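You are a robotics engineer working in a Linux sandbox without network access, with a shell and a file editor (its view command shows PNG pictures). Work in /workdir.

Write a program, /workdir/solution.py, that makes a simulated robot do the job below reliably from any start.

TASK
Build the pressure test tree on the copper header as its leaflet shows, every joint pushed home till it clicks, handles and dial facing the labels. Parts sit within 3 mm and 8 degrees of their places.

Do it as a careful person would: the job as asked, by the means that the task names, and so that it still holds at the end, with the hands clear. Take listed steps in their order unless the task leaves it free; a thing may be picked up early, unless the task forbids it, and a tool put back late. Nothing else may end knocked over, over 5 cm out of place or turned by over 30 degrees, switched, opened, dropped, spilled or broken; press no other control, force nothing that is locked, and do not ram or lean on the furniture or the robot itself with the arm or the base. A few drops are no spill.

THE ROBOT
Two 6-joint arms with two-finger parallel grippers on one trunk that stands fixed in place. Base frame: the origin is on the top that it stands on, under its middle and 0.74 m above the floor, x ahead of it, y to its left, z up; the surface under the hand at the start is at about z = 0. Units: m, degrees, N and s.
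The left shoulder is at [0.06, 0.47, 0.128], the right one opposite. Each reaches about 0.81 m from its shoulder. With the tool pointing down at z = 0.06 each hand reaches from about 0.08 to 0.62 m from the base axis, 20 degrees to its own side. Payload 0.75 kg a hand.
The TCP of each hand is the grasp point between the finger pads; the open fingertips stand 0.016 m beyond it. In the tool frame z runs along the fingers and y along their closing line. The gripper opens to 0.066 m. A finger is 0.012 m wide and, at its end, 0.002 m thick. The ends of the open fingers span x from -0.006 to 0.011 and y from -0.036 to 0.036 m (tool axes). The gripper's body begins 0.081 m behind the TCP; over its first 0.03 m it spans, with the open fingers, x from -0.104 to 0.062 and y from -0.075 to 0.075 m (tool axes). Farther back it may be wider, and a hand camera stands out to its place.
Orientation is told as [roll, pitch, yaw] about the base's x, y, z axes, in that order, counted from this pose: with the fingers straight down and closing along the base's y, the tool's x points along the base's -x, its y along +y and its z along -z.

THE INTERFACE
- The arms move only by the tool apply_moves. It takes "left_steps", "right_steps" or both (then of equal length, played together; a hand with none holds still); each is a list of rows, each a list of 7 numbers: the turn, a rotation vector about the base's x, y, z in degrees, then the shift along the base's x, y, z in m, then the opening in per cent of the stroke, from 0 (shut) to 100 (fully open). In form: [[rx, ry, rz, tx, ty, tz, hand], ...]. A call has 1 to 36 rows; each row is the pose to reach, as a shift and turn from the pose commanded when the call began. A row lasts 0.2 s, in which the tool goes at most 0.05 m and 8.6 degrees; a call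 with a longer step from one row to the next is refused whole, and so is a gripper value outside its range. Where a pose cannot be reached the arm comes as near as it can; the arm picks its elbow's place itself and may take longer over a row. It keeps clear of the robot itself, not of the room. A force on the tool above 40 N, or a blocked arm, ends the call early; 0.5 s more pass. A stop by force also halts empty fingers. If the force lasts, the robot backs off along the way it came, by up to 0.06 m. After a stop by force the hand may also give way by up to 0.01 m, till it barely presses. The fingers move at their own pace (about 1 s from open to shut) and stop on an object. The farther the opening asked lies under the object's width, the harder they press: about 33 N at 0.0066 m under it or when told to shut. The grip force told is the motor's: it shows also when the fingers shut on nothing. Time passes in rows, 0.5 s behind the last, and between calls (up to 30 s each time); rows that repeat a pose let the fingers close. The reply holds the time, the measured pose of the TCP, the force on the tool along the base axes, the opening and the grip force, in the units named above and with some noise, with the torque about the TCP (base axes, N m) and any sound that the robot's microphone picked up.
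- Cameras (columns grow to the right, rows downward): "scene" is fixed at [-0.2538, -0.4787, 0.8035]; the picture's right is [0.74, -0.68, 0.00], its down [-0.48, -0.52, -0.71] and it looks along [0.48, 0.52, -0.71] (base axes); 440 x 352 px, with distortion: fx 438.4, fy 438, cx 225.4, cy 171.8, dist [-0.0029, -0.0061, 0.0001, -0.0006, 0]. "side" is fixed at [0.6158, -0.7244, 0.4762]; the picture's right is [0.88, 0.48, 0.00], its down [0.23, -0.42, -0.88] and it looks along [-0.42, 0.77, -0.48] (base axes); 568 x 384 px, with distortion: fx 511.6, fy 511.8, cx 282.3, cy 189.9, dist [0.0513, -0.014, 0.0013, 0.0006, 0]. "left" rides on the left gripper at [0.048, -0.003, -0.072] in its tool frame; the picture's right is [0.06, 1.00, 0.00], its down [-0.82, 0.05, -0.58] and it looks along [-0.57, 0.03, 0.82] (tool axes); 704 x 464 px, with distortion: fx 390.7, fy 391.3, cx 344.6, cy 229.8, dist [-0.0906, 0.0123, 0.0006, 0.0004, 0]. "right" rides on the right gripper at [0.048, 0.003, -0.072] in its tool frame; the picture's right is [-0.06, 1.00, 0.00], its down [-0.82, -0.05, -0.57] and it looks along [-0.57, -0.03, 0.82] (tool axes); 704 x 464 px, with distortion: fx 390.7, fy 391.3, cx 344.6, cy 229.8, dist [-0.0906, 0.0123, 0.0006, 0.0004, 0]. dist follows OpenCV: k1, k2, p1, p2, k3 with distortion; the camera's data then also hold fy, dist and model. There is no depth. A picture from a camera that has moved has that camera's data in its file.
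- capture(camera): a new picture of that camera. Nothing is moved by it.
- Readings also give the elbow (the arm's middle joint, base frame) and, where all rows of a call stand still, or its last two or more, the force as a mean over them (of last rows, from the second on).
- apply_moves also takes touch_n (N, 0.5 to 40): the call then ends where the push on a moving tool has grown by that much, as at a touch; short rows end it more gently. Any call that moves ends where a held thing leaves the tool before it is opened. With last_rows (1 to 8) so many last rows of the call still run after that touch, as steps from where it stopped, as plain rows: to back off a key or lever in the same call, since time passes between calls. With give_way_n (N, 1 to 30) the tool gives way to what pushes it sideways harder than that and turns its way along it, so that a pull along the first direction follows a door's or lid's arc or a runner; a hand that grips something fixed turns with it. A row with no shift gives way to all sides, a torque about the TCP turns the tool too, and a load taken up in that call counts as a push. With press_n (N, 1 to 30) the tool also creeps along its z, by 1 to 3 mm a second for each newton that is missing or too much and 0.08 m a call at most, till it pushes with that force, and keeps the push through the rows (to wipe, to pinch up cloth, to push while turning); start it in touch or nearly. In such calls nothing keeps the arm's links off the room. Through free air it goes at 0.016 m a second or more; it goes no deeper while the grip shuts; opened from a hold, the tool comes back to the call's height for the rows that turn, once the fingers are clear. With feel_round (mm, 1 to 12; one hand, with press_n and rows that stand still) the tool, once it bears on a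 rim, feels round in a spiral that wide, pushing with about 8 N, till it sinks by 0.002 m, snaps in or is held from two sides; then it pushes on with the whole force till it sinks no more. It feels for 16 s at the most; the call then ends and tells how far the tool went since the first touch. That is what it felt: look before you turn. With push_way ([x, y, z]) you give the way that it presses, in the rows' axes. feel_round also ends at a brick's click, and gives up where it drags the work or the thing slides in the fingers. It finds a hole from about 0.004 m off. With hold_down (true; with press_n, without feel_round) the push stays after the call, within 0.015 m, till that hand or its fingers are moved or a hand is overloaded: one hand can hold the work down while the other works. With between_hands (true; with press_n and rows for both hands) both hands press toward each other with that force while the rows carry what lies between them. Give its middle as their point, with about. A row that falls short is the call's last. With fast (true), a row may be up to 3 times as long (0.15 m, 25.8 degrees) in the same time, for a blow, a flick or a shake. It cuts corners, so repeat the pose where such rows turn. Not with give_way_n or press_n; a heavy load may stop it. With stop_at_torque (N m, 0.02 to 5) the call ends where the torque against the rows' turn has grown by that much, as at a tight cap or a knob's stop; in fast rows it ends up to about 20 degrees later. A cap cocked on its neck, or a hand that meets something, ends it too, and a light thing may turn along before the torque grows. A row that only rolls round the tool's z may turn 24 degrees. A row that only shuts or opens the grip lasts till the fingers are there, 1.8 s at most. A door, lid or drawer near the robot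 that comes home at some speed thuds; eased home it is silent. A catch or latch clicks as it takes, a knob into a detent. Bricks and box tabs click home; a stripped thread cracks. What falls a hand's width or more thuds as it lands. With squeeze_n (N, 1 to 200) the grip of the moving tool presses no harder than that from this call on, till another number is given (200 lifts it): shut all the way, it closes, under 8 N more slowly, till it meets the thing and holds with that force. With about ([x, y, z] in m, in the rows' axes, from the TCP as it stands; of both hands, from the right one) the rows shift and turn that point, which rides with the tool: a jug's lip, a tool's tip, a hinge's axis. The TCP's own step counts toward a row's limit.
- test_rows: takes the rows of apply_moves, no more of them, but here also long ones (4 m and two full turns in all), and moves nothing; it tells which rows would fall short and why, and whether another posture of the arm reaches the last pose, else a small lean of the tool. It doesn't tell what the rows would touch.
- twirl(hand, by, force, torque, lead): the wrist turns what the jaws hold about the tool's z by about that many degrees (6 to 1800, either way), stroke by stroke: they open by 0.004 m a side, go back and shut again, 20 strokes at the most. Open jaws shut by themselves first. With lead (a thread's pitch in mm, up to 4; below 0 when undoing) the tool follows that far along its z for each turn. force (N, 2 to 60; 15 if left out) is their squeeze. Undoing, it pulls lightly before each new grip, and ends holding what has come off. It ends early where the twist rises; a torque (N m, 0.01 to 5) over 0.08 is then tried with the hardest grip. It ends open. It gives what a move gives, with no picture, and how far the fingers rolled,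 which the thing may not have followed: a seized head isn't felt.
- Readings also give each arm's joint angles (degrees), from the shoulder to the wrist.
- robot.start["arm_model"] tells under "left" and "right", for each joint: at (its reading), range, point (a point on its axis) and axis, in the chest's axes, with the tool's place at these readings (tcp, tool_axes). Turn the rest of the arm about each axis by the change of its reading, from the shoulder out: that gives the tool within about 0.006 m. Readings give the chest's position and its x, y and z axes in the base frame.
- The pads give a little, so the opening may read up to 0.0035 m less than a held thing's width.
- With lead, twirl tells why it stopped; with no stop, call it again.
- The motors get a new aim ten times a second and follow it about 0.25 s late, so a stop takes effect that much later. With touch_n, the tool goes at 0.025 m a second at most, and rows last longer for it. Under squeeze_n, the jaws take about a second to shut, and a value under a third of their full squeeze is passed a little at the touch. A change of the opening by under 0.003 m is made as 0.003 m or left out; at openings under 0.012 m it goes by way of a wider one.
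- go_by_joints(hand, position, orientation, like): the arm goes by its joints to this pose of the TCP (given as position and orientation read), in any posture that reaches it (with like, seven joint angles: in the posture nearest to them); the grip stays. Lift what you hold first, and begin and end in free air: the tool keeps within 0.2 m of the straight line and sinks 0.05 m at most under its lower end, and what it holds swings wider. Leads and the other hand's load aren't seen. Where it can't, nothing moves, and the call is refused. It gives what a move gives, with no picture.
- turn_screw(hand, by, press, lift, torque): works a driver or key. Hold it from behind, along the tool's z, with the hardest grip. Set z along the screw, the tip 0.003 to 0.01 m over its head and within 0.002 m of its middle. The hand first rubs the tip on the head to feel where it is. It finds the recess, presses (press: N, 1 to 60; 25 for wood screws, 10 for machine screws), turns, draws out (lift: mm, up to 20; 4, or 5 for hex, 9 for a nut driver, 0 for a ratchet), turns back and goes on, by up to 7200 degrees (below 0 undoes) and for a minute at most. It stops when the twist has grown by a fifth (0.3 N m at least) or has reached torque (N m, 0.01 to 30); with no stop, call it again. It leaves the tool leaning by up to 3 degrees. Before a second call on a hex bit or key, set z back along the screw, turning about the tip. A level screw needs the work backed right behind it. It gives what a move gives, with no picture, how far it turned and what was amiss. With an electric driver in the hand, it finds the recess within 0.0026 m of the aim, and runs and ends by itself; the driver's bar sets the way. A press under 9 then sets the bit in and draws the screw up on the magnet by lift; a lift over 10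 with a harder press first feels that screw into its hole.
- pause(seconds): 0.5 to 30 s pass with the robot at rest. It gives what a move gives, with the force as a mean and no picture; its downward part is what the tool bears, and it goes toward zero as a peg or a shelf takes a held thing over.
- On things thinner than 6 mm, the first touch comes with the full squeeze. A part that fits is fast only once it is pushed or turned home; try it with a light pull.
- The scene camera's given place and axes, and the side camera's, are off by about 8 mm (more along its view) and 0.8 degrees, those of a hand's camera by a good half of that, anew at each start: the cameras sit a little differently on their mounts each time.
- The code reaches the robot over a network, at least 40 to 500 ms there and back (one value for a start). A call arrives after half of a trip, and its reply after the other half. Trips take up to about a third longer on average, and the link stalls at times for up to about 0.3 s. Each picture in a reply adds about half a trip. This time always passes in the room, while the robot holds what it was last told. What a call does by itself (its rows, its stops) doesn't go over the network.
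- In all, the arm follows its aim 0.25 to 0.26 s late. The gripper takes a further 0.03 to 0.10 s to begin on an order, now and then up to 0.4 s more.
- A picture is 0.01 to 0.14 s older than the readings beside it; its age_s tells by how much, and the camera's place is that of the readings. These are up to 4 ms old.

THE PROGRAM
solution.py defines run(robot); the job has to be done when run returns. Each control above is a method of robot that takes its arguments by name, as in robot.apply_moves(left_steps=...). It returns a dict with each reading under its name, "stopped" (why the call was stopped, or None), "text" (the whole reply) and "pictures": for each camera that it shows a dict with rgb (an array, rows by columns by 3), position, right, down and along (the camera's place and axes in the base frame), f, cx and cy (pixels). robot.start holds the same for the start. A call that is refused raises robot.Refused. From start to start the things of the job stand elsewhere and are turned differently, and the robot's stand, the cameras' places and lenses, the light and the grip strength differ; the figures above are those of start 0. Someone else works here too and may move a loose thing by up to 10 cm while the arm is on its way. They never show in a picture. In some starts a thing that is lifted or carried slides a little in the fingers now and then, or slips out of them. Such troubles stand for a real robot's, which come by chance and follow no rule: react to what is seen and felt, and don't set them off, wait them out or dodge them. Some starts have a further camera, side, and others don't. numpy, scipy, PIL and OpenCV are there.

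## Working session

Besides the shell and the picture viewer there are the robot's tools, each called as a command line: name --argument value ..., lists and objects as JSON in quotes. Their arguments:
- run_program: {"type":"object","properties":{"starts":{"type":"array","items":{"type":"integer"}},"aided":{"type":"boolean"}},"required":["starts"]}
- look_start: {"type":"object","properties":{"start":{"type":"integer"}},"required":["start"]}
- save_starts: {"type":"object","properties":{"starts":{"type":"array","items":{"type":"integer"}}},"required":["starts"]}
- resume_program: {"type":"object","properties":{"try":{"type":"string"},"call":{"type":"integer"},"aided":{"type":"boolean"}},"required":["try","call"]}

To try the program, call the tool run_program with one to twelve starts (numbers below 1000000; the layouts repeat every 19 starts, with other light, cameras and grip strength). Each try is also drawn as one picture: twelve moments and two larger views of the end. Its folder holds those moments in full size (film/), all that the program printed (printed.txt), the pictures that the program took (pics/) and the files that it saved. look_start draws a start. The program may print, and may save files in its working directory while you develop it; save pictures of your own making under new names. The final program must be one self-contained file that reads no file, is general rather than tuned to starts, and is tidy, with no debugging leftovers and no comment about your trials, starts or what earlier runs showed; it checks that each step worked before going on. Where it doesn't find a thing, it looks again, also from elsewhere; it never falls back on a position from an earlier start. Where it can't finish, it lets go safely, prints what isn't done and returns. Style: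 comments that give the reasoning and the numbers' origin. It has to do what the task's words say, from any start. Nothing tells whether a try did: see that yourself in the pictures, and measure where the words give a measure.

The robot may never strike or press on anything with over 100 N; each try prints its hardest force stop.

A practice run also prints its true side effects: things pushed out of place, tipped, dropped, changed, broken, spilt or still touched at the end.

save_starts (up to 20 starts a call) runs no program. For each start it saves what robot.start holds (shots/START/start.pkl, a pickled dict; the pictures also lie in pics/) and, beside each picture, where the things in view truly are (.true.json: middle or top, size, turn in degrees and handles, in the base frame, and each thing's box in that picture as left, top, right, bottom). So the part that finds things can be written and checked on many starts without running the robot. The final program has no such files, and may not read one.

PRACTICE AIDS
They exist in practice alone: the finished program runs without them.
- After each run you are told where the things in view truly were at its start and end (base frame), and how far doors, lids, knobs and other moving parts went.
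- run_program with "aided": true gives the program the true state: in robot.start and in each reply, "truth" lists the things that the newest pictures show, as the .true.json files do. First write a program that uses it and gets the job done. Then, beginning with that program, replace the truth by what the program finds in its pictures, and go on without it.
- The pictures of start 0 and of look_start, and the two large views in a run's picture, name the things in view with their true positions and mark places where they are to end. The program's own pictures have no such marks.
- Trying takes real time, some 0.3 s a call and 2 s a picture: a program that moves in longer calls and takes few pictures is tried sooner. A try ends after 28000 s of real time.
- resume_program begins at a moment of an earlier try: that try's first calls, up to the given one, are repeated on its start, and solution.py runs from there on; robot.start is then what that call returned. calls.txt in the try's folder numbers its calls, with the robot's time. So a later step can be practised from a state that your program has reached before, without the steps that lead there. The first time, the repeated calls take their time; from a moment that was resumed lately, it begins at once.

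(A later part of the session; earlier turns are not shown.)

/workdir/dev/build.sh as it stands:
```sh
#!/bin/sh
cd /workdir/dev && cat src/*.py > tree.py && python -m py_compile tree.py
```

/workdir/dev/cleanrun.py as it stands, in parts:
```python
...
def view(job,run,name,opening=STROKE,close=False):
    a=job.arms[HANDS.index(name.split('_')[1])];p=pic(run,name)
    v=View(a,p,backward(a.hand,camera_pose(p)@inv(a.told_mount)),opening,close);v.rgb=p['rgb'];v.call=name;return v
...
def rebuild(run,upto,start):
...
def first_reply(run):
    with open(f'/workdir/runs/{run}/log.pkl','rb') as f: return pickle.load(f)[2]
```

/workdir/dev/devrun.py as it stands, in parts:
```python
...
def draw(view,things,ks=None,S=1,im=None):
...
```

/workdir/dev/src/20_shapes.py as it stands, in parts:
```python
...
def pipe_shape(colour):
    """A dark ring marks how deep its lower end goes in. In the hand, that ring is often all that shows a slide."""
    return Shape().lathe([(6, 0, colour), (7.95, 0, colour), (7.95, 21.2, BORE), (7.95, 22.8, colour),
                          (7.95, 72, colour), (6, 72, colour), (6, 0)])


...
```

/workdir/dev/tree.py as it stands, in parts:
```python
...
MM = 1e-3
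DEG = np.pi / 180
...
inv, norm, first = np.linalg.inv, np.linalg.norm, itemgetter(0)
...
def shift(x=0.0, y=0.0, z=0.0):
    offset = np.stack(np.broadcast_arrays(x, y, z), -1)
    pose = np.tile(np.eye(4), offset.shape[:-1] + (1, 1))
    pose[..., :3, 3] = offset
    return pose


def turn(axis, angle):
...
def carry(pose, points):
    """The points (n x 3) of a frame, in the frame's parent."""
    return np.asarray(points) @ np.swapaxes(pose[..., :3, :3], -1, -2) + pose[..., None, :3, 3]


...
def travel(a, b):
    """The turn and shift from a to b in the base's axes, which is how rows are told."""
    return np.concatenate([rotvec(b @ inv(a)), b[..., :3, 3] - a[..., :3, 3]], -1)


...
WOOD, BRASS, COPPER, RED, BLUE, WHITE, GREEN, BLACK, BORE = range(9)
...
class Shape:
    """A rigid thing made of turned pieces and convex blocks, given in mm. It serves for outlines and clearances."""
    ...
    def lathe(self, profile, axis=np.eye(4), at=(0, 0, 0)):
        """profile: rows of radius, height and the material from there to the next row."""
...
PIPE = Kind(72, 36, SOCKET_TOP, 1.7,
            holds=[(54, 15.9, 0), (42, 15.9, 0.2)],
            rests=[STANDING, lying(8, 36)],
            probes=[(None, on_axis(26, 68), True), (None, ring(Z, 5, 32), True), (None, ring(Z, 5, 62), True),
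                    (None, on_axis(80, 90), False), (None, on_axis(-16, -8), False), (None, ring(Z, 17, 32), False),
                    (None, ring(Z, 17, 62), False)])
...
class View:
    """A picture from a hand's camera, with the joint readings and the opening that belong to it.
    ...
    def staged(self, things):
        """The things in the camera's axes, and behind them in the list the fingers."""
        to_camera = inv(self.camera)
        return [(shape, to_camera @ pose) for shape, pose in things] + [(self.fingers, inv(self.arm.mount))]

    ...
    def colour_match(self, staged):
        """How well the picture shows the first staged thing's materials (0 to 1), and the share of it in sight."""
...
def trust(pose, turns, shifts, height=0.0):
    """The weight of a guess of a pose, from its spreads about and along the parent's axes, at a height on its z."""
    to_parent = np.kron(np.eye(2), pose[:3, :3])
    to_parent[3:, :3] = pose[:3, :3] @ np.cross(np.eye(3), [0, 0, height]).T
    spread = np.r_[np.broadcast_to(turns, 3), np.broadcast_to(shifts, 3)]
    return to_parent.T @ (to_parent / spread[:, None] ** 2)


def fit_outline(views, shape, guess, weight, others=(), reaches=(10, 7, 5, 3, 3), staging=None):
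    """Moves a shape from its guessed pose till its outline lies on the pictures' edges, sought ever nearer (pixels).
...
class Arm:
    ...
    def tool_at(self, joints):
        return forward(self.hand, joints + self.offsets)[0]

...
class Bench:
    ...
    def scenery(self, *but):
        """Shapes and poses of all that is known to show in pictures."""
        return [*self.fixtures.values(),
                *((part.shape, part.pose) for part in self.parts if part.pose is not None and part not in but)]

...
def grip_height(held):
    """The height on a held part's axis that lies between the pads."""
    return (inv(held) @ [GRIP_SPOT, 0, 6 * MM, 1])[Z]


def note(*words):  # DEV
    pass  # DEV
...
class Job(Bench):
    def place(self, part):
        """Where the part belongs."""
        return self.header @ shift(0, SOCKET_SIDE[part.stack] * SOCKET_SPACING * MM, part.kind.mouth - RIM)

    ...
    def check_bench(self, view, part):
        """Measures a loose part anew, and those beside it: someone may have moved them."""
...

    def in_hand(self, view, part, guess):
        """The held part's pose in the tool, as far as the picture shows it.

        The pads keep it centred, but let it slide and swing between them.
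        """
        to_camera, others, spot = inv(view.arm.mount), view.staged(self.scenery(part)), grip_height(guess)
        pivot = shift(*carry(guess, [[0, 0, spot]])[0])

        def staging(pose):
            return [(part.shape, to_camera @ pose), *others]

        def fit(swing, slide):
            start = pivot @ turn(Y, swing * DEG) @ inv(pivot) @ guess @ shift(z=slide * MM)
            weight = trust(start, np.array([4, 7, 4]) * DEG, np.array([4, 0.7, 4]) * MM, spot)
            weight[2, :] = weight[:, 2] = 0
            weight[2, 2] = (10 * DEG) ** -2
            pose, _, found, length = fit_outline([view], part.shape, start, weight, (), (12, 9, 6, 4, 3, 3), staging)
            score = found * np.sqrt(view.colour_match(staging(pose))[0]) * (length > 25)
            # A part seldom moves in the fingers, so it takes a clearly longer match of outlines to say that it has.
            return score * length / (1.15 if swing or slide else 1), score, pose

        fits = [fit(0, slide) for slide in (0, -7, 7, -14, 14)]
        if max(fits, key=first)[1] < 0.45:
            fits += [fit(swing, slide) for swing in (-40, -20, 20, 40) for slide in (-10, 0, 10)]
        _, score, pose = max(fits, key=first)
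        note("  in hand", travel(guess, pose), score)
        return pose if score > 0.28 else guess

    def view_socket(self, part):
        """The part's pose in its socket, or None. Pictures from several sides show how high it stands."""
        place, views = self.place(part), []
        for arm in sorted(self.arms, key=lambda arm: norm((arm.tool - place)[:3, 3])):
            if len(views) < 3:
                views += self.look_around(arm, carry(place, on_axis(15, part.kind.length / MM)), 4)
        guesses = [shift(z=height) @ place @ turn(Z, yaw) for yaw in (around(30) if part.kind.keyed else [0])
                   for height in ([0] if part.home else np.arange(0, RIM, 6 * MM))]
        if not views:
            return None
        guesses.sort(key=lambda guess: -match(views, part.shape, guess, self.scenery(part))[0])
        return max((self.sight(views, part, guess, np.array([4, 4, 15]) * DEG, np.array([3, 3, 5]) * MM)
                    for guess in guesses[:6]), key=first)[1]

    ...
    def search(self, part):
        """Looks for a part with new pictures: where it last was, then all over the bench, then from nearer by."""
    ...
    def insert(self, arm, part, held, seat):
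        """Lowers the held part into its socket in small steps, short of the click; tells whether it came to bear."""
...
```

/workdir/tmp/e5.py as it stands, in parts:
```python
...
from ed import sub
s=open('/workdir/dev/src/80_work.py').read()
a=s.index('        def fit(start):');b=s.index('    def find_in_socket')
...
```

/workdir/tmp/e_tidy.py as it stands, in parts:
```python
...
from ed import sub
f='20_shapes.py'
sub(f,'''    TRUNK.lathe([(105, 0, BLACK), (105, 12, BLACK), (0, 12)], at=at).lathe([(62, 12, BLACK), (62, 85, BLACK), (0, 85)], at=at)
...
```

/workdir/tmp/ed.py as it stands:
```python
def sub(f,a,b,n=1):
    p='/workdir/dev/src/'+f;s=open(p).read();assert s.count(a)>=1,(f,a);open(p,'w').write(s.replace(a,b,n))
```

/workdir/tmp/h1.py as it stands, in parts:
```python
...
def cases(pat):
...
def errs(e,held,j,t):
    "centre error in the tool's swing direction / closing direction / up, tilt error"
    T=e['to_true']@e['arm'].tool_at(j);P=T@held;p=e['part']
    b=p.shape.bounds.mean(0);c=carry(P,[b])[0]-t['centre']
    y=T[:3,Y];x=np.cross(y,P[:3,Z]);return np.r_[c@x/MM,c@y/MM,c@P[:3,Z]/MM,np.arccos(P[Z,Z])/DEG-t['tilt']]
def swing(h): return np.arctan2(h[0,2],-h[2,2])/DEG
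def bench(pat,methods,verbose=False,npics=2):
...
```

```bash
cd /workdir; cat > tmp/h2.py <<'EOF'
import sys;sys.path.insert(0,'/workdir/tmp')
from h1 import *
for pat in ('valve','arrestor','gauge','nipple'):
    print('#',pat);R=bench(pat,dict(prior=prior,cur=cur,full=full))
    for k in ('cur','full'): r=np.array(R[k]);print('  worst',k,abs(r).max(0).round(1))
EOF
time python tmp/h2.py; for k in pipe valve arrestor gauge nipple; do python - $k <<'EOF'
import re,glob,sys
n=f=ok=0
for fn in glob.glob('/workdir/runs/03[03]*/log.txt')+glob.glob('/workdir/runs/027*/log.txt'):
    for b in open(fn).read().split('== ')[1:]:
        if b.startswith('bring') and sys.argv[1] in b.split(':')[0]:
            for l in re.findall(r'  insert .*',b):
                n+=1;m=re.search(r'felt (\S+)/',l)
                if m: f+=1;ok+=float(m.group(1))<17
print(sys.argv[1],'inserts',n,'felt',f,'felt ok',ok)
EOF
done
```

```text
# valve
            centre: swing-dir, y, axis; tilt err; dswing; ytilt; repeat swing, ytilt
prior      44 mean [-0.32 -0.49 -0.36 63.65  0.   -0.11  0.    0.  ] 
              sd   [ 1.48  1.37  1.5  83.98  0.    0.48  0.    0.  ]
cur        44 mean [ 0.04  0.01 -0.35 63.58  0.04 -0.37  0.1  -0.05] 
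              sd   [ 1.42  0.98  0.97 84.27  1.38  1.35  1.12  0.67]
full       44 mean [ 0.11  0.01 -0.33 63.4   0.   -0.4   0.17 -0.05] 
              sd   [ 1.38  1.    0.91 84.13  2.04  1.26  1.05  0.53]
  worst cur [  5.1   3.4   2.5 178.7   4.6   4.6   4.5   3.4]
  worst full [  3.4   3.    2.4 178.7  11.1   4.8   4.4   1.6]
# arrestor
            centre: swing-dir, y, axis; tilt err; dswing; ytilt; repeat swing, ytilt
prior      15 mean [ 2.29 -0.12 -1.26 -0.39  0.   -0.24  0.    0.  ] 
              sd   [1.5  1.35 1.95 0.63 0.   0.33 0.   0.  ]
cur        15 mean [ 1.66  0.26 -1.67 -0.61  0.27 -0.21  0.39  0.02] 
              sd   [1.25 1.   1.22 1.03 0.69 0.61 0.75 0.3 ]
full       15 mean [ 1.21  0.28 -1.74 -0.61  0.25 -0.21  0.15  0.03] 
              sd   [1.63 0.89 1.07 0.92 0.54 0.52 0.46 0.25]
  worst cur [3.3 2.7 3.9 2.8 1.7 1.5 2.7 0.8]
  worst full [3.2 2.3 3.4 2.3 1.7 1.4 1.4 0.8]
# gauge
            centre: swing-dir, y, axis; tilt err; dswing; ytilt; repeat swing, ytilt
prior      15 mean [-0.79 -0.39 -0.98  0.15  0.    0.2   0.    0.  ] 
              sd   [0.97 1.24 1.31 1.08 0.   0.54 0.   0.  ]
cur        15 mean [ 0.18  0.07 -0.61  0.31 -0.16 -0.01  0.1  -0.13] 
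              sd   [1.22 0.76 0.83 1.51 1.12 1.46 0.89 0.63]
full       15 mean [ 0.19  0.07 -0.54  0.24 -0.23  0.25  0.05  0.03] 
              sd   [1.25 0.75 0.83 1.54 1.23 1.59 0.75 0.79]
  worst cur [2.5 1.8 2.3 4.7 2.6 3.3 1.9 2.4]
  worst full [2.4 1.8 2.3 5.  2.9 3.6 1.5 2.7]
# nipple
            centre: swing-dir, y, axis; tilt err; dswing; ytilt; repeat swing, ytilt
prior      15 mean [ 0.35 -0.73 -0.71  0.28  0.   -0.06  0.    0.  ] 
              sd   [1.42 0.86 1.24 0.49 0.   0.23 0.   0.  ]
cur        15 mean [ 0.84 -0.23 -0.38  0.41  1.31 -0.12  0.65  0.11] 
              sd   [1.34 0.68 0.7  1.87 1.81 0.6  0.96 0.32]
full       15 mean [ 0.75 -0.23 -0.35  0.3   0.78 -0.12  0.88  0.13] 
              sd   [1.4  0.65 0.66 1.2  1.47 0.53 1.28 0.32]
  worst cur [2.4 1.4 1.7 6.6 7.2 1.3 3.  1.1]
  worst full [2.8 1.3 1.3 3.1 3.4 1.2 3.  1.1]
pipe inserts 86 felt 47 felt ok 43
valve inserts 117 felt 28 felt ok 27
arrestor inserts 45 felt 29 felt ok 10
gauge inserts 30 felt 10 felt ok 8
nipple inserts 25 felt 5 felt ok 5
real	1m56.167s
user	1m55.634s
sys	0m0.624s
```

```bash
cd /workdir; cat > tmp/h3.py <<'EOF'
import sys;sys.path.insert(0,'/workdir/tmp')
from h1 import *
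def tiltfit(pat,m):
    V=[];C=[]
    for e in cases(pat):
        h=e['held']
        for k,(i,pic,j,o,t) in enumerate(e['pics'][:2]):
            h=m(e,h,pic,j,o)
            if t and t['tilt']<12 and k==1:
                T=e['to_true']@e['arm'].tool_at(j);P=T@h;y=T[:3,Y];x=np.cross(y,P[:3,Z]);s=1 if swing(e['held'])<0 else -1
                V.append([-x[2]*s/DEG,-y[2]/DEG,t['tilt']]);C.append(errs(e,h,j,t)[:3]*[s,1,1])
    V=np.array(V);C=np.array(C);b=np.arange(-3,3,.1);E=[np.sqrt(np.mean((np.hypot(V[:,0]-bb,V[:,1])-V[:,2])**2)) for bb in b]
    return f'n {len(V)} top leans away by {b[np.argmin(E)]:.1f} rms {min(E):.2f}; centre mean {C.mean(0).round(2)} sd {C.std(0).round(2)} max {abs(C).max(0).round(1)}'
def with_shape(f,close=False):
    def m(e,h,pic,j,o):
        e['part'].shape=f(e['part'].stack);return e['job'].in_hand(View(e['arm'],pic,j,o,close),e['part'],h)
    return m
def pipe(r=7.95,lo=21.2,hi=22.8,top=72,rr=0):
    return lambda c:Shape().lathe([(6,0,c),(r,0,c),(r,lo,BORE)]+([(r+rr,lo,BORE),(r+rr,hi,BORE)] if rr else [])+[(r,hi,c),(r,top,c),(6,top,c),(6,0)])
if __name__=='__main__':
    print('prior',tiltfit('pipe',prior))
    for kw in (dict(),dict(r=7.87),dict(r=7.87,top=71.5),dict(r=7.87,lo=21.7,hi=23.3),dict(r=7.87,lo=20.7,hi=22.3),dict(r=7.87,rr=.15)):
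        print(kw,tiltfit('pipe',with_shape(pipe(**kw))),flush=True)
EOF
time python tmp/h3.py; python - <<'EOF'
import sys;sys.path.insert(0,'/workdir/dev')
from cleanrun import *
for t in first_reply('033_start116')['truth']: print({k:v for k,v in t.items() if k in('name','size','tilt','foot_top_z')})
EOF
```

```text
prior n 47 top leans away by -0.3 rms 1.02; centre mean [ 0.64 -0.4  -1.19] sd [1.39 1.01 0.97] max [4.1 2.  2.9]
{} n 47 top leans away by 0.2 rms 1.01; centre mean [ 0.91  0.06 -0.37] sd [0.77 0.52 0.53] max [2.1 1.5 1.4]
{'r': 7.87} n 47 top leans away by 0.8 rms 1.12; centre mean [ 0.67  0.05 -0.22] sd [0.84 0.53 0.62] max [2.  1.5 1.6]
{'r': 7.87, 'top': 71.5} n 47 top leans away by 0.2 rms 1.05; centre mean [ 0.09  0.06 -0.12] sd [0.72 0.53 0.47] max [1.7 1.5 1.1]
{'r': 7.87, 'lo': 21.7, 'hi': 23.3} n 47 top leans away by 0.1 rms 1.10; centre mean [ 0.07  0.06 -0.36] sd [0.72 0.53 0.48] max [1.7 1.5 1.3]
{'r': 7.87, 'lo': 20.7, 'hi': 22.3} n 47 top leans away by 1.2 rms 1.20; centre mean [1.01 0.03 0.08] sd [1.31 0.55 0.84] max [2.8 1.5 2.7]
{'r': 7.87, 'rr': 0.15} n 47 top leans away by 0.5 rms 1.13; centre mean [ 0.8   0.06 -0.27] sd [0.94 0.53 0.61] max [2.1 1.5 1.6]
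{'name': 'red riser pipe', 'size': [0.016, 0.016, 0.072], 'tilt': 0, 'foot_top_z': [0.0, 0.072]}
{'name': 'red push-fit valve', 'size': [0.042, 0.043, 0.07], 'tilt': 90, 'foot_top_z': [-0.01, 0.05]}
{'name': 'hammer arrestor', 'size': [0.026, 0.026, 0.098], 'tilt': 90, 'foot_top_z': [-0.003, 0.028]}
{'name': 'blue riser pipe', 'size': [0.016, 0.016, 0.072], 'tilt': 0, 'foot_top_z': [0.0, 0.072]}
{'name': 'blue push-fit valve', 'size': [0.042, 0.043, 0.07], 'tilt': 90, 'foot_top_z': [-0.009, 0.05]}
{'name': 'test gauge', 'size': [0.052, 0.022, 0.092], 'tilt': 90, 'foot_top_z': [0.0, 0.022]}
{'name': 'white riser pipe', 'size': [0.016, 0.016, 0.072], 'tilt': 0, 'foot_top_z': [0.0, 0.072]}
{'name': 'white push-fit valve', 'size': [0.042, 0.043, 0.07], 'tilt': 90, 'foot_top_z': [-0.009, 0.05]}
{'name': 'air fill nipple', 'size': [0.025, 0.022, 0.069], 'tilt': 84, 'foot_top_z': [-0.003, 0.025]}
{'name': 'shower trim plate', 'size': [0.17, 0.17, 0.033], 'tilt': 0, 'foot_top_z': [0.0, 0.033]}
{'name': 'pressure test tree leaflet', 'size': [0.42, 0.193, 0.265], 'tilt': 0, 'foot_top_z': [0.0, 0.265]}
{'name': 'shower lever', 'size': [0.04, 0.105, 0.036], 'tilt': 0, 'foot_top_z': [0.0, 0.036]}
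real	2m3.147s
user	2m2.488s
sys	0m0.784s
```

```bash
cd /workdir; cat > tmp/sheet.py <<'EOF'
import cv2,numpy as np,sys,glob,os
def sheet(run,names,out='/workdir/tmp/m.png',cols=3,s=0.6):
    ims=[]
    for n in names:
        f=glob.glob(f'/workdir/runs/{run}/pics/{int(n):03d}_*.png')[0]
        im=cv2.resize(cv2.imread(f),None,fx=s,fy=s,interpolation=cv2.INTER_AREA);cv2.putText(im,os.path.basename(f)[:-4],(5,15),0,.5,(0,255,255),1);ims.append(im)
    while len(ims)%cols: ims.append(ims[0]*0)
    cv2.imwrite(out,np.vstack([np.hstack(ims[i:i+cols]) for i in range(0,len(ims),cols)]))
if __name__=='__main__': sheet(sys.argv[1],sys.argv[2:])
EOF
python tmp/sheet.py 032_start134 251 272 274 276 278 296 317 354 385 398 408 420; sed -n '215,330p' runs/032_start134/calls.txt | awk '{printf "%s:%.0f%s ",$1,$2,($4=="capture"?"C":"")}'
```

```text
215:386C 216:388 217:389 218:391 219:391C 220:392 221:394 222:395 223:396 224:397 225:398 226:400 227:401 228:402 229:403 230:404 231:406 232:407 233:408 234:410 235:411 236:412 237:413 238:414C 239:417 240:417C 241:420 242:420C 243:422 244:422C 245:424 246:425 247:426 248:428 249:429 250:430 251:431 252:449 253:450 254:451 255:452 256:454 257:455 258:456 259:457 260:459 261:459C 262:460 263:462 264:463 265:464 266:465 267:466 268:468 269:469 270:470 271:481 272:482 273:483 274:485 275:486 276:487 277:488 278:490 279:491 280:492 281:492C 282:494 283:496 284:497 285:498 286:499 287:501 288:502 289:517 290:518 291:520 292:521 293:522 294:523 295:524 296:526 297:527 298:528 299:530 300:531 301:532 302:533 303:534 304:536 305:539 306:541 307:542 308:543 309:545 310:546 311:547 312:549 313:550 314:558 315:559 316:559C 317:567 318:569 319:574 320:574C 321:576 322:576C 323:579 324:579C 325:588 326:592 327:592C 328:593 329:597 330:604 
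```

View /workdir/tmp/m.png

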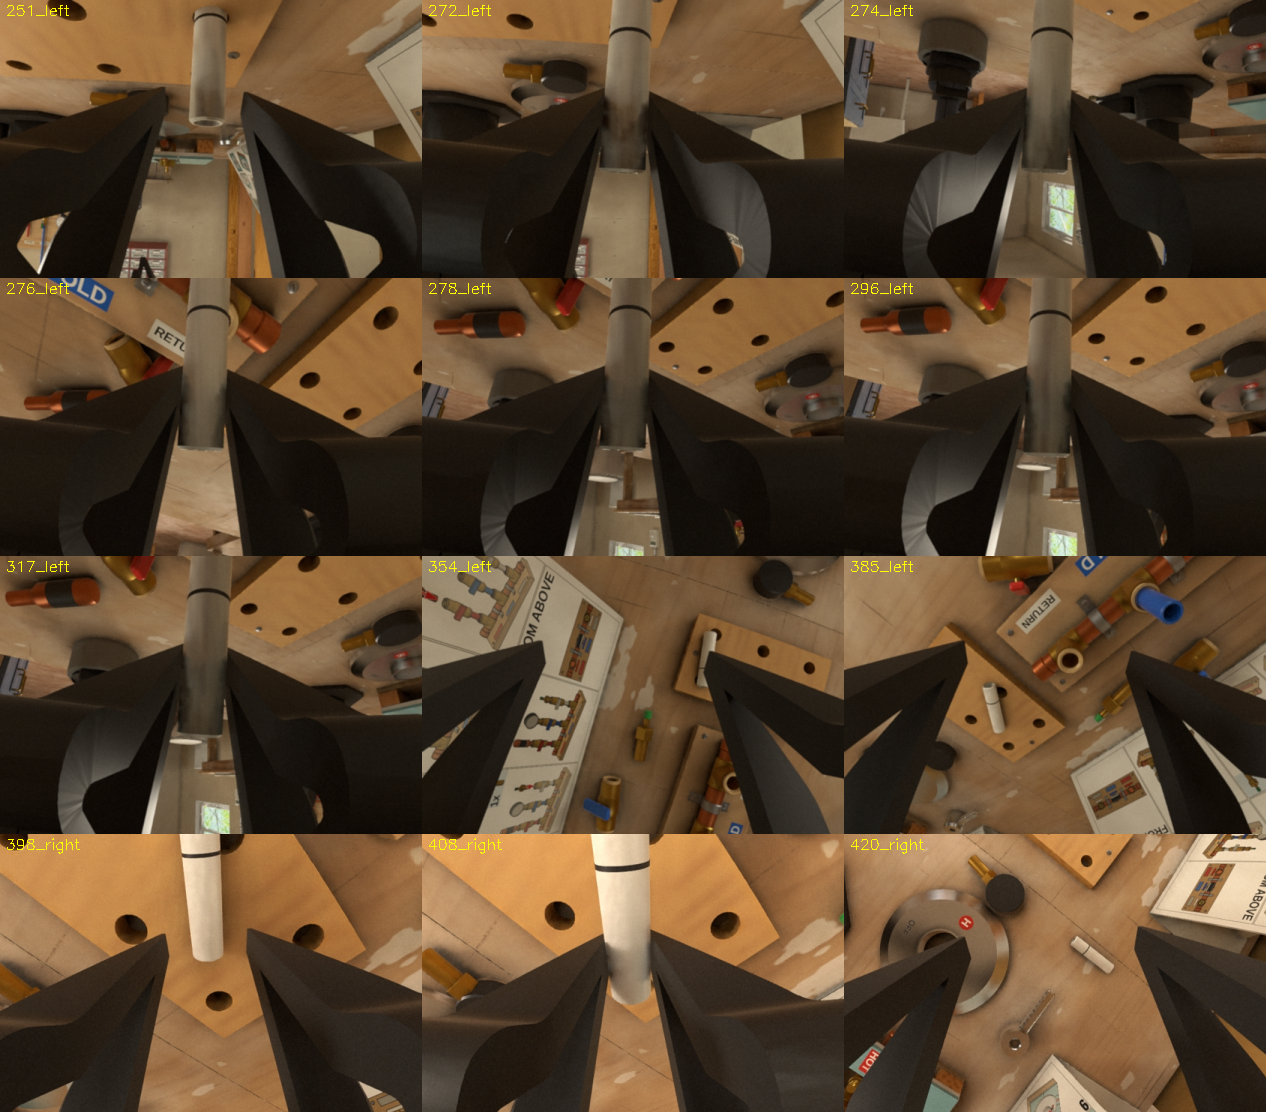

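```bash
cd /workdir; python - <<'EOF'
import sys; sys.path.insert(0,'/workdir/tmp')
from ed import sub
sub('20_shapes.py','''    return Shape().lathe([(6, 0, colour), (7.95, 0, colour), (7.95, 21.2, BORE), (7.95, 22.8, colour),
                          (7.95, 72, colour), (6, 72, colour), (6, 0)])''','''    return Shape().lathe([(6, 0, colour), (7.87, 0, colour), (7.87, 21.7, BORE), (7.87, 23.3, colour),
                          (7.87, 72, colour), (6, 72, colour), (6, 0)])''')
EOF
sh dev/build.sh; cat > tmp/c4.py <<'EOF'
import sys;sys.path.insert(0,'/workdir/dev')
from cleanrun import *
def case(run,first,upto,k,bench,hand):
    job=rebuild(run,upto,first_reply(first));p=job.parts[k];a=job.arms[0]
    for q in job.parts[:k]: q.pose=job.place(q)
    for n,o in bench: v=view(job,run,f'{n}_left',o*MM,True);job.check_bench(v,p)
    tool=a.tool_at(v.joints);tool=tool@shift(z=30*MM);held=inv(tool)@p.pose
    held=shift(y=-carry(held, [[0, 0, grip_height(held)]])[0, Y]) @ held
    return job,p,a,held,[lambda close,n=n:view(job,run,f'{n}_left',14.2*MM,close) for n in hand]
CASES=lambda:[case('032_start134','033_start134',110,2,((247,66),(251,31)),(272,274,276,278,296,317)),case('032_start116','033_start116',132,0,((134,66),(138,31)),(159,161,179,181,197))]
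sw=lambda h:np.arctan2(h[0,2],-h[2,2])/DEG
if __name__=='__main__':
  ims=[]
  for job,p,a,held0,vs in CASES():
    for close in (True,False)[int(sys.argv[1]):]:
        held=held0
        for mk in vs:
            v=mk(close);held=job.in_hand(v,p,held);P=a.tool_at(v.joints)@held
            print(close,v.call,'swing %.1f ytilt %.1f grip %.1f'%(sw(held),held[1,2]/DEG,grip_height(held)/MM))
            if not close: ims.append(draw(v,[(p.shape,P)],S=1.3)[0:440,350:570])
  ims.append(ims[0]*0);cv2.imwrite('tmp/m.png',np.vstack([np.hstack(ims[:6]),np.hstack(ims[6:12])]))
EOF
python tmp/c4.py 0 | grep -v sight
```

```text
[np.True_, np.True_]
header [301.78  97.54] [14, 11]
  in hand [-0.5 0.8 0.5 -0.7 0.7 -1.1] 0.50
True 272_left swing -45.5 ytilt -0.4 grip 51.5
  in hand [-0.3 0.5 0.3 0.2 0.4 -0.3] 0.25
True 274_left swing -45.5 ytilt -0.4 grip 51.5
  in hand [0.2 0.0 -0.2 -0.1 -0.2 0.6] 0.48
True 276_left swing -45.5 ytilt -0.1 grip 51.8
  in hand [-0.2 2.4 0.2 1.2 0.2 -2.5] 0.48
True 278_left swing -47.9 ytilt -0.4 grip 51.1
  in hand [1.5 -13.3 -1.2 -7.3 -1.5 5.1] 0.44
True 296_left swing -34.6 ytilt 1.5 grip 48.9
  in hand [-1.3 3.1 1.0 1.6 1.6 -2.2] 0.45
True 317_left swing -37.7 ytilt -0.2 grip 48.4
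  in hand [-0.5 1.1 0.5 -0.6 0.7 -1.2] 0.51
False 272_left swing -45.8 ytilt -0.4 grip 51.5
  in hand [-0.1 0.3 0.1 0.1 0.1 -0.2] 0.30
False 274_left swing -46.0 ytilt -0.5 grip 51.5
  in hand [0.0 0.0 -0.1 -0.0 -0.1 0.3] 0.55
False 276_left swing -46.1 ytilt -0.4 grip 51.6
  in hand [0.1 0.5 -0.1 0.2 -0.1 -0.7] 0.45
False 278_left swing -46.5 ytilt -0.3 grip 51.4
  in hand [0.9 -0.7 -0.9 -1.8 -1.0 -0.6] 0.40
False 296_left swing -45.9 ytilt 1.1 grip 49.6
  in hand [-1.2 2.8 1.3 1.2 1.5 -1.8] 0.38
False 317_left swing -48.7 ytilt -0.7 grip 49.5
  in hand [-2.1 0.2 2.0 -1.2 3.5 -2.9] 0.71
True 159_left swing -44.2 ytilt -2.5 grip 50.1
  in hand [0.7 2.9 -0.9 1.0 -0.3 0.2] 0.80
True 161_left swing -47.2 ytilt -1.4 grip 51.1
  in hand [-0.3 5.8 0.1 3.3 0.4 -6.4] 0.78
True 179_left swing -52.9 ytilt -1.7 grip 49.7
  in hand [-0.1 5.5 -0.1 2.1 0.1 -3.1] 0.76
True 181_left swing -58.4 ytilt -1.7 grip 50.0
  in hand [0.2 2.0 -0.6 -1.9 -0.7 0.7] 0.58
True 197_left swing -60.4 ytilt -1.1 grip 48.7
  in hand [-1.4 0.1 1.1 -1.2 3.2 -2.9] 0.79
False 159_left swing -44.1 ytilt -1.4 grip 50.1
  in hand [0.1 0.9 -0.2 0.4 -0.1 -0.6] 0.80
False 161_left swing -45.0 ytilt -1.2 grip 50.0
  in hand [-0.4 4.2 0.3 2.5 0.5 -4.7] 0.49
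False 179_left swing -49.2 ytilt -1.7 grip 49.0
  in hand [-0.4 10.5 -0.1 3.8 0.2 -4.6] 0.74
False 181_left swing -59.7 ytilt -1.9 grip 50.1
  in hand [-0.6 15.5 -0.6 3.2 -0.3 -11.5] 0.77
False 197_left swing -75.2 ytilt -1.6 grip 48.9
```

View /workdir/tmp/m.png

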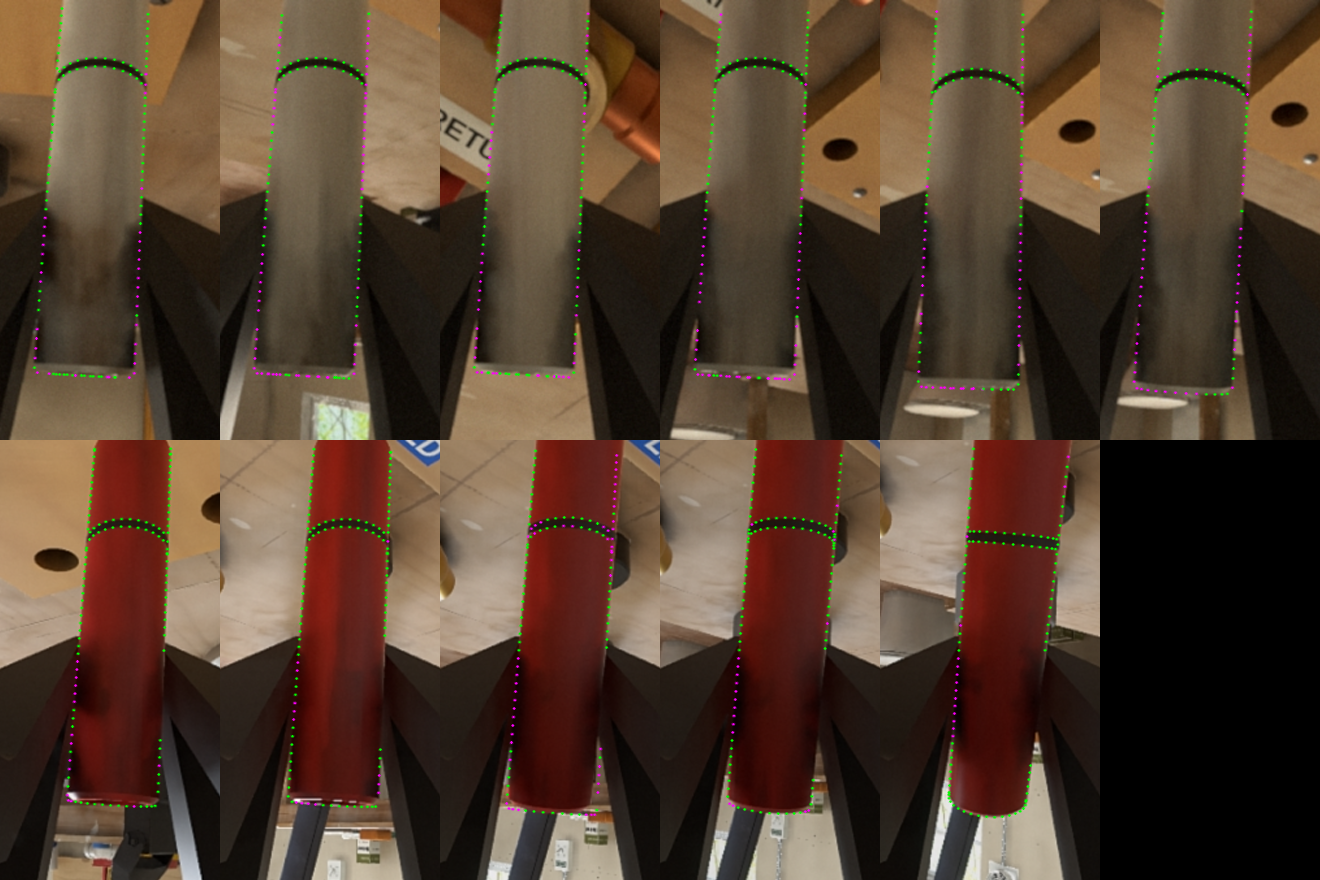

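```bash
cd /workdir; cp dev/tree.py tmp/tree_old.py; python - <<'EOF'
import sys; sys.path.insert(0,'/workdir/tmp')
from ed import sub
s=open('/workdir/dev/src/80_work.py').read()
a=s.index('    def in_hand(');b=s.index('    def view_socket(')
new='''    def in_hand(self, view, part, guess):
        """The held part's pose in the tool, as far as the picture shows it.

        The pads keep it centred, but let it slide and swing between them: by 15 degrees if it catches on a rim.
        """
        to_camera, others, spot = inv(view.arm.mount), view.staged(self.scenery(part)), grip_height(guess)
        pivot = shift(*carry(guess, [[0, 0, spot]])[0])

        def staging(pose):
            return [(part.shape, to_camera @ pose), *others]

        def fit(start):
            weight = trust(start, np.array([4, 7, 4]) * DEG, np.array([4, 0.7, 4]) * MM, spot)
            weight[2, :] = weight[:, 2] = 0
            weight[2, 2] = (10 * DEG) ** -2
            pose, _, found, length = fit_outline([view], part.shape, start, weight, (), (12, 9, 6, 4, 3, 3), staging)
            score = found * np.sqrt(view.colour_match(staging(pose))[0]) * (length > 25)
            return score * length, score, pose

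        def moved(swings, slides):
            return [fit(pivot @ turn(Y, swing * DEG) @ inv(pivot) @ guess @ shift(z=slide * MM))
                    for swing, slide in product(swings, slides)]

        kept, fits = fit(guess), moved([0], (-14, -7, 7, 14)) + moved((-22, -11, 11, 22), [0])
        if max(kept, *fits, key=first)[1] < 0.45:
            fits += moved((-40, -20, 20, 40), (-10, 0, 10))
        # A part seldom moves in the fingers, so it takes a clearly longer match of outlines to say that it has.
        best = max(fits, key=first)
        _, score, pose = fit(best[2]) if best[0] > 1.15 * kept[0] else kept
        note("  in hand", travel(guess, pose), score)
        return pose if score > 0.28 else guess

'''
open('/workdir/dev/src/80_work.py','w').write(s[:a]+new+s[b:])
EOF
sh dev/build.sh; python tmp/c4.py 1 | grep -v "sight\|in hand"; cat > tmp/h4.py <<'EOF'
import sys;sys.path.insert(0,'/workdir/tmp')
from h1 import *
import importlib.util,inspect,textwrap
src=open('/workdir/tmp/tree_old.py').read();src=src[src.index('    def in_hand('):src.index('    def view_socket(')]
ns=dict(vars(tree));exec(textwrap.dedent(src),ns);old=ns['in_hand']
rng=np.random.default_rng(1)
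for pat in sys.argv[1:]:
    R={}
    for e in cases(pat):
        if len(e['pics'])<2: continue
        p=e['part'];close=p.kind is not PIPE;(_,p0,j0,o0,_),(_,p1,j1,o1,_)=e['pics'][:2]
        v0,v1=View(e['arm'],p0,j0,o0,close),View(e['arm'],p1,j1,o1,close)
        ref=old(e['job'],v0,p,e['held']);piv=shift(*carry(ref,[[0,0,grip_height(ref)]])[0])
        for sw in (0,rng.choice([-1,1])*rng.uniform(5,12),rng.choice([-1,1])*rng.uniform(12,28)):
            g=piv@turn(Y,sw*DEG)@inv(piv)@ref@shift(z=rng.normal(0,2)*MM*(sw!=0))
            for k,f in (('old',old),('new',Job.in_hand)):
                h=f(e['job'],v1,p,g);R.setdefault((0 if sw==0 else 1 if abs(sw)<12 else 2,k),[]).append(norm((h-ref)[:3,3])/MM)
    for k,r in sorted(R.items()): r=np.array(r);print(pat,k,len(r),'median %.1f'%np.median(r),'>2.5mm',(r>2.5).sum(),'>5',(r>5).sum(),'max %.0f'%r.max(),flush=True)
EOF
time python tmp/h4.py pipe arrestor gauge nipple
```

```text
False 272_left swing -45.8 ytilt -0.4 grip 51.5
False 274_left swing -46.1 ytilt -0.5 grip 51.5
False 276_left swing -46.1 ytilt -0.4 grip 51.6
False 278_left swing -46.5 ytilt -0.3 grip 51.4
False 296_left swing -46.1 ytilt 1.0 grip 49.7
False 317_left swing -49.0 ytilt -0.7 grip 49.5
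False 159_left swing -44.1 ytilt -1.4 grip 50.1
False 161_left swing -45.0 ytilt -1.2 grip 50.0
False 179_left swing -63.5 ytilt -2.0 grip 50.2
False 181_left swing -63.5 ytilt -2.0 grip 50.2
False 197_left swing -76.1 ytilt -1.6 grip 49.0
pipe (0, 'new') 47 median 0.4 >2.5mm 0 >5 0 max 2
pipe (0, 'old') 47 median 0.4 >2.5mm 0 >5 0 max 2
pipe (1, 'new') 47 median 0.9 >2.5mm 7 >5 4 max 9
pipe (1, 'old') 47 median 1.0 >2.5mm 7 >5 4 max 9
pipe (2, 'new') 47 median 1.0 >2.5mm 12 >5 4 max 24
pipe (2, 'old') 47 median 3.2 >2.5mm 29 >5 16 max 24
arrestor (0, 'new') 15 median 0.6 >2.5mm 2 >5 1 max 13
arrestor (0, 'old') 15 median 0.6 >2.5mm 2 >5 1 max 7
arrestor (1, 'new') 15 median 1.1 >2.5mm 2 >5 1 max 13
arrestor (1, 'old') 15 median 1.1 >2.5mm 2 >5 1 max 13
arrestor (2, 'new') 15 median 0.7 >2.5mm 3 >5 1 max 11
arrestor (2, 'old') 15 median 1.4 >2.5mm 5 >5 3 max 27
gauge (0, 'new') 15 median 0.5 >2.5mm 1 >5 0 max 4
gauge (0, 'old') 15 median 0.5 >2.5mm 1 >5 0 max 4
gauge (1, 'new') 15 median 2.3 >2.5mm 7 >5 2 max 7
gauge (1, 'old') 15 median 2.3 >2.5mm 7 >5 2 max 7
gauge (2, 'new') 15 median 2.7 >2.5mm 8 >5 6 max 35
gauge (2, 'old') 15 median 19.6 >2.5mm 14 >5 13 max 31
nipple (0, 'new') 15 median 1.1 >2.5mm 2 >5 0 max 3
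nipple (0, 'old') 15 median 1.1 >2.5mm 2 >5 0 max 3
nipple (1, 'new') 15 median 0.9 >2.5mm 5 >5 1 max 5
nipple (1, 'old') 15 median 0.9 >2.5mm 5 >5 1 max 5
nipple (2, 'new') 15 median 2.2 >2.5mm 6 >5 1 max 7
nipple (2, 'old') 15 median 1.4 >2.5mm 7 >5 3 max 8
real	3m10.864s
user	3m10.502s
sys	0m0.417s
```

```bash
cd /workdir; python - <<'EOF'
import sys; sys.path.insert(0,'/workdir/tmp')
from ed import sub
sub('80_work.py','''        def fit(start):
            weight''','''        def fit(start, again=2):
            weight''')
sub('80_work.py','''            score = found * np.sqrt(view.colour_match(staging(pose))[0]) * (length > 25)
            return score * length, score, pose
''','''            if again and abs(travel(start, pose)[Y]) > 2.5 * DEG:   # one fit gets only part of the way
                return fit(pose, again - 1)
            score = found * np.sqrt(view.colour_match(staging(pose))[0]) * (length > 25)
            return score * length, score, pose
''')
sub('80_work.py','''        _, score, pose = fit(best[2]) if best[0] > 1.15 * kept[0] else kept''','''        _, score, pose = best if best[0] > 1.15 * kept[0] else kept''')
EOF
sh dev/build.sh; python tmp/c4.py 1 | grep -v "sight\|in hand"; sed -i "s/for k,f in (('old',old),('new',Job.in_hand)):/for k,f in (('new',Job.in_hand),):/; s/R.setdefault((0 if sw==0/(sw==0 and norm((h-ref)[:3,3])>3*MM) and print(e['run'],e['n'],travel(ref,h)\/np.repeat([DEG,MM],3));R.setdefault((0 if sw==0/" tmp/h4.py; time python tmp/h4.py pipe arrestor gauge nipple valve
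```

```text
False 272_left swing -45.8 ytilt -0.4 grip 51.5
False 274_left swing -46.1 ytilt -0.5 grip 51.5
False 276_left swing -46.1 ytilt -0.4 grip 51.6
False 278_left swing -46.5 ytilt -0.3 grip 51.4
False 296_left swing -46.1 ytilt 1.0 grip 49.7
False 317_left swing -50.2 ytilt -0.7 grip 49.6
False 159_left swing -44.1 ytilt -1.4 grip 50.1
False 161_left swing -45.0 ytilt -1.2 grip 50.0
False 179_left swing -62.3 ytilt -2.0 grip 50.1
False 181_left swing -63.4 ytilt -2.0 grip 50.2
False 197_left swing -76.9 ytilt -1.6 grip 49.1
pipe (0, 'new') 47 median 0.4 >2.5mm 0 >5 0 max 2
pipe (1, 'new') 47 median 0.6 >2.5mm 4 >5 3 max 8
pipe (2, 'new') 47 median 0.8 >2.5mm 4 >5 3 max 24
030_start2 710 [  0.22 -11.82  -0.38  -4.16  -0.56  13.15]
arrestor (0, 'new') 15 median 0.6 >2.5mm 2 >5 1 max 14
arrestor (1, 'new') 15 median 0.6 >2.5mm 2 >5 1 max 13
arrestor (2, 'new') 15 median 0.6 >2.5mm 2 >5 1 max 10
030_start25 634 [-0.25 -1.82  2.37 -0.28  2.73  3.09]
gauge (0, 'new') 15 median 0.5 >2.5mm 1 >5 0 max 4
gauge (1, 'new') 15 median 1.2 >2.5mm 3 >5 1 max 6
gauge (2, 'new') 15 median 1.6 >2.5mm 6 >5 6 max 30
030_start25 715 [-7.76 -4.64 -1.97 -2.81  0.36  5.71]
nipple (0, 'new') 15 median 1.1 >2.5mm 4 >5 1 max 6
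nipple (1, 'new') 15 median 1.6 >2.5mm 5 >5 1 max 7
nipple (2, 'new') 15 median 1.6 >2.5mm 6 >5 0 max 4
030_start11 482 [-7.82 -4.21 -1.42 -2.46  4.49 -3.72]
030_start17 504 [ 0.16 -3.37 -0.67  0.03 -0.43  3.65]
030_start2 572 [-4.28 -1.18 -1.86 -0.63  0.44  3.54]
030_start25 442 [ 0.01 -4.68 -0.1   0.12 -0.12  4.98]
valve (0, 'new') 70 median 0.5 >2.5mm 5 >5 1 max 6
valve (1, 'new') 70 median 0.7 >2.5mm 9 >5 6 max 11
valve (2, 'new') 70 median 0.8 >2.5mm 18 >5 8 max 26
real	7m59.093s
user	7m58.478s
sys	0m0.481s
```

```bash
cd /workdir; sed -i 's/np.arccos(P\[Z,Z\])\/DEG-t/np.arccos(abs(P[Z,Z]))\/DEG-t/' tmp/h1.py; cat > tmp/h5.py <<'EOF'
import sys;sys.path.insert(0,'/workdir/tmp')
from h1 import *
def kept(sr,st=4):
    def m(e,h,pic,j,o):
        p=e['part'];v=e.setdefault(id(pic),None) or View(e['arm'],pic,j,o,p.kind is not PIPE);e[id(pic)]=v
        to_camera,others,spot=inv(v.arm.mount),v.staged(e['job'].scenery(p)),grip_height(h)
        staging=lambda pose:[(p.shape,to_camera@pose),*others]
        w=trust(h,np.array(sr)*DEG,np.array([st,.7,st])*MM,spot);w[2,:]=w[:,2]=0;w[2,2]=(10*DEG)**-2
        return fit_outline([v],p.shape,h,w,(),(12,9,6,4,3,3),staging)[0]
    return m
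for pat in ('pipe','valve','arrestor','gauge','nipple'):
    import io,contextlib
    with contextlib.redirect_stdout(io.StringIO()): R=bench(pat,{'prior':prior,'7':kept((4,7,4)),'2':kept((2,2,2)),'1':kept((1,1,1)),'.5':kept((.5,.5,.5)),'1/1.5':kept((1,1,1),1.5),'.7/1':kept((.7,.7,.7),1)})
    for k,r in R.items(): r=np.array(r);print(pat,f'{k:6s}',len(r),'mean',r.mean(0)[:4].round(2),'rms',np.sqrt((r**2).mean(0))[:4].round(2),'max',abs(r).max(0)[:4].round(1))
EOF
time python tmp/h5.py
```

```text
pipe prior  47 mean [ 0.64 -0.4  -1.19  0.15] rms [1.53 1.09 1.54 0.86] max [4.1 2.  2.9 2.2]
pipe 7      47 mean [ 0.05  0.08 -0.34 -0.15] rms [0.77 0.54 0.62 0.82] max [2.3 1.5 1.4 1.9]
pipe 2      47 mean [ 0.08  0.08 -0.38 -0.1 ] rms [0.71 0.54 0.63 0.64] max [2.4 1.5 1.4 1.7]
pipe 1      47 mean [ 0.16  0.08 -0.46 -0.02] rms [0.65 0.54 0.64 0.56] max [1.7 1.5 1.5 1.3]
pipe .5     47 mean [ 0.2   0.07 -0.47  0.01] rms [0.77 0.57 0.68 0.72] max [1.9 1.5 1.7 1.7]
pipe 1/1.5  47 mean [ 0.27  0.08 -0.54 -0.03] rms [0.73 0.54 0.79 0.55] max [2.1 1.5 3.1 1.4]
pipe .7/1   47 mean [ 0.33  0.08 -0.63  0.  ] rms [1.02 0.55 0.82 0.61] max [3.9 1.5 2.6 1.5]
valve prior  44 mean [-0.32 -0.49 -0.36  0.04] rms [1.51 1.45 1.54 1.5 ] max [3.4 3.8 3.2 5.5]
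valve 7      44 mean [ 0.04  0.02 -0.34 -0.26] rms [1.43 0.98 1.02 1.36] max [5.1 3.4 2.5 6.8]
valve 2      44 mean [-0.06 -0.   -0.35 -0.38] rms [1.27 0.98 0.98 1.38] max [3.7 3.3 2.5 6.1]
valve 1      44 mean [-0.07 -0.04 -0.35 -0.31] rms [1.21 0.99 0.99 1.41] max [3.5 3.3 2.5 5.8]
valve .5     44 mean [-0.13 -0.06 -0.37 -0.14] rms [1.13 1.04 1.02 1.46] max [2.6 3.3 2.6 5.6]
valve 1/1.5  44 mean [-0.15 -0.05 -0.39 -0.32] rms [1.21 0.99 1.   1.4 ] max [3.2 3.3 2.4 5.7]
valve .7/1   44 mean [-0.22 -0.06 -0.41 -0.28] rms [1.25 1.   1.02 1.44] max [3.4 3.4 2.3 5.6]
arrestor prior  15 mean [ 2.29 -0.12 -1.26 -0.39] rms [2.74 1.35 2.33 0.74] max [4.  2.7 4.3 1.4]
arrestor 7      15 mean [ 1.61  0.25 -1.52 -0.44] rms [2.08 1.04 1.87 1.06] max [3.3 2.7 3.9 2.8]
arrestor 2      15 mean [ 1.58  0.26 -1.54 -0.58] rms [2.02 1.03 1.86 1.04] max [3.3 2.7 3.8 2.1]
arrestor 1      15 mean [ 1.5   0.27 -1.59 -0.55] rms [1.96 1.01 1.89 0.94] max [3.3 2.6 3.7 2.2]
arrestor .5     15 mean [ 1.42  0.26 -1.65 -0.46] rms [1.89 0.99 1.92 0.79] max [3.4 2.6 3.7 1.5]
arrestor 1/1.5  15 mean [ 1.74  0.3  -1.3  -0.55] rms [2.2  1.   1.97 0.93] max [3.6 2.6 3.8 2. ]
arrestor .7/1   15 mean [ 1.79  0.3  -1.26 -0.52] rms [2.24 1.   1.97 0.9 ] max [3.7 2.6 3.8 1.7]
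gauge prior  15 mean [-0.79 -0.39 -0.98  0.15] rms [1.25 1.3  1.64 1.09] max [2.1 2.2 3.2 2.4]
gauge 7      15 mean [ 0.18  0.07 -0.61  0.31] rms [1.23 0.76 1.03 1.55] max [2.5 1.8 2.3 4.7]
gauge 2      15 mean [ 0.21  0.07 -0.64  0.04] rms [1.1  0.8  1.04 0.93] max [2.2 1.9 2.3 2.3]
gauge 1      15 mean [ 0.17  0.05 -0.69 -0.07] rms [1.04 0.83 1.05 1.  ] max [1.9 2.  2.4 2.2]
gauge .5     15 mean [ 0.07 -0.02 -0.76  0.08] rms [1.07 0.9  1.1  1.05] max [1.8 2.  2.4 2.3]
gauge 1/1.5  15 mean [-0.01  0.06 -0.84 -0.06] rms [0.92 0.82 1.18 1.02] max [1.8 2.  2.4 2.3]
gauge .7/1   15 mean [-0.06  0.05 -0.84  0.05] rms [1.09 0.87 1.19 1.02] max [2.5 2.  2.4 2.3]
nipple prior  15 mean [ 0.35 -0.73 -0.71  0.28] rms [1.47 1.13 1.43 0.56] max [2.5 2.2 2.7 1.1]
nipple 7      15 mean [ 0.84 -0.23 -0.38  0.41] rms [1.58 0.72 0.8  1.91] max [2.4 1.4 1.7 6.6]
nipple 2      15 mean [ 0.61 -0.22 -0.36  0.12] rms [1.24 0.71 0.76 0.61] max [2.1 1.4 1.7 1.5]
nipple 1      15 mean [ 0.57 -0.23 -0.38  0.16] rms [1.08 0.71 0.75 0.53] max [1.9 1.4 1.6 1.2]
nipple .5     15 mean [ 0.53 -0.22 -0.39  0.19] rms [1.03 0.67 0.75 0.53] max [1.7 1.2 1.6 1.1]
nipple 1/1.5  15 mean [ 0.34 -0.22 -0.55  0.17] rms [0.97 0.68 0.72 0.54] max [1.6 1.3 1.3 1.3]
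nipple .7/1   15 mean [ 0.27 -0.22 -0.53  0.2 ] rms [1.09 0.67 0.79 0.55] max [1.8 1.3 1.7 1.2]
real	1m5.881s
user	1m5.643s
sys	0m0.340s
```

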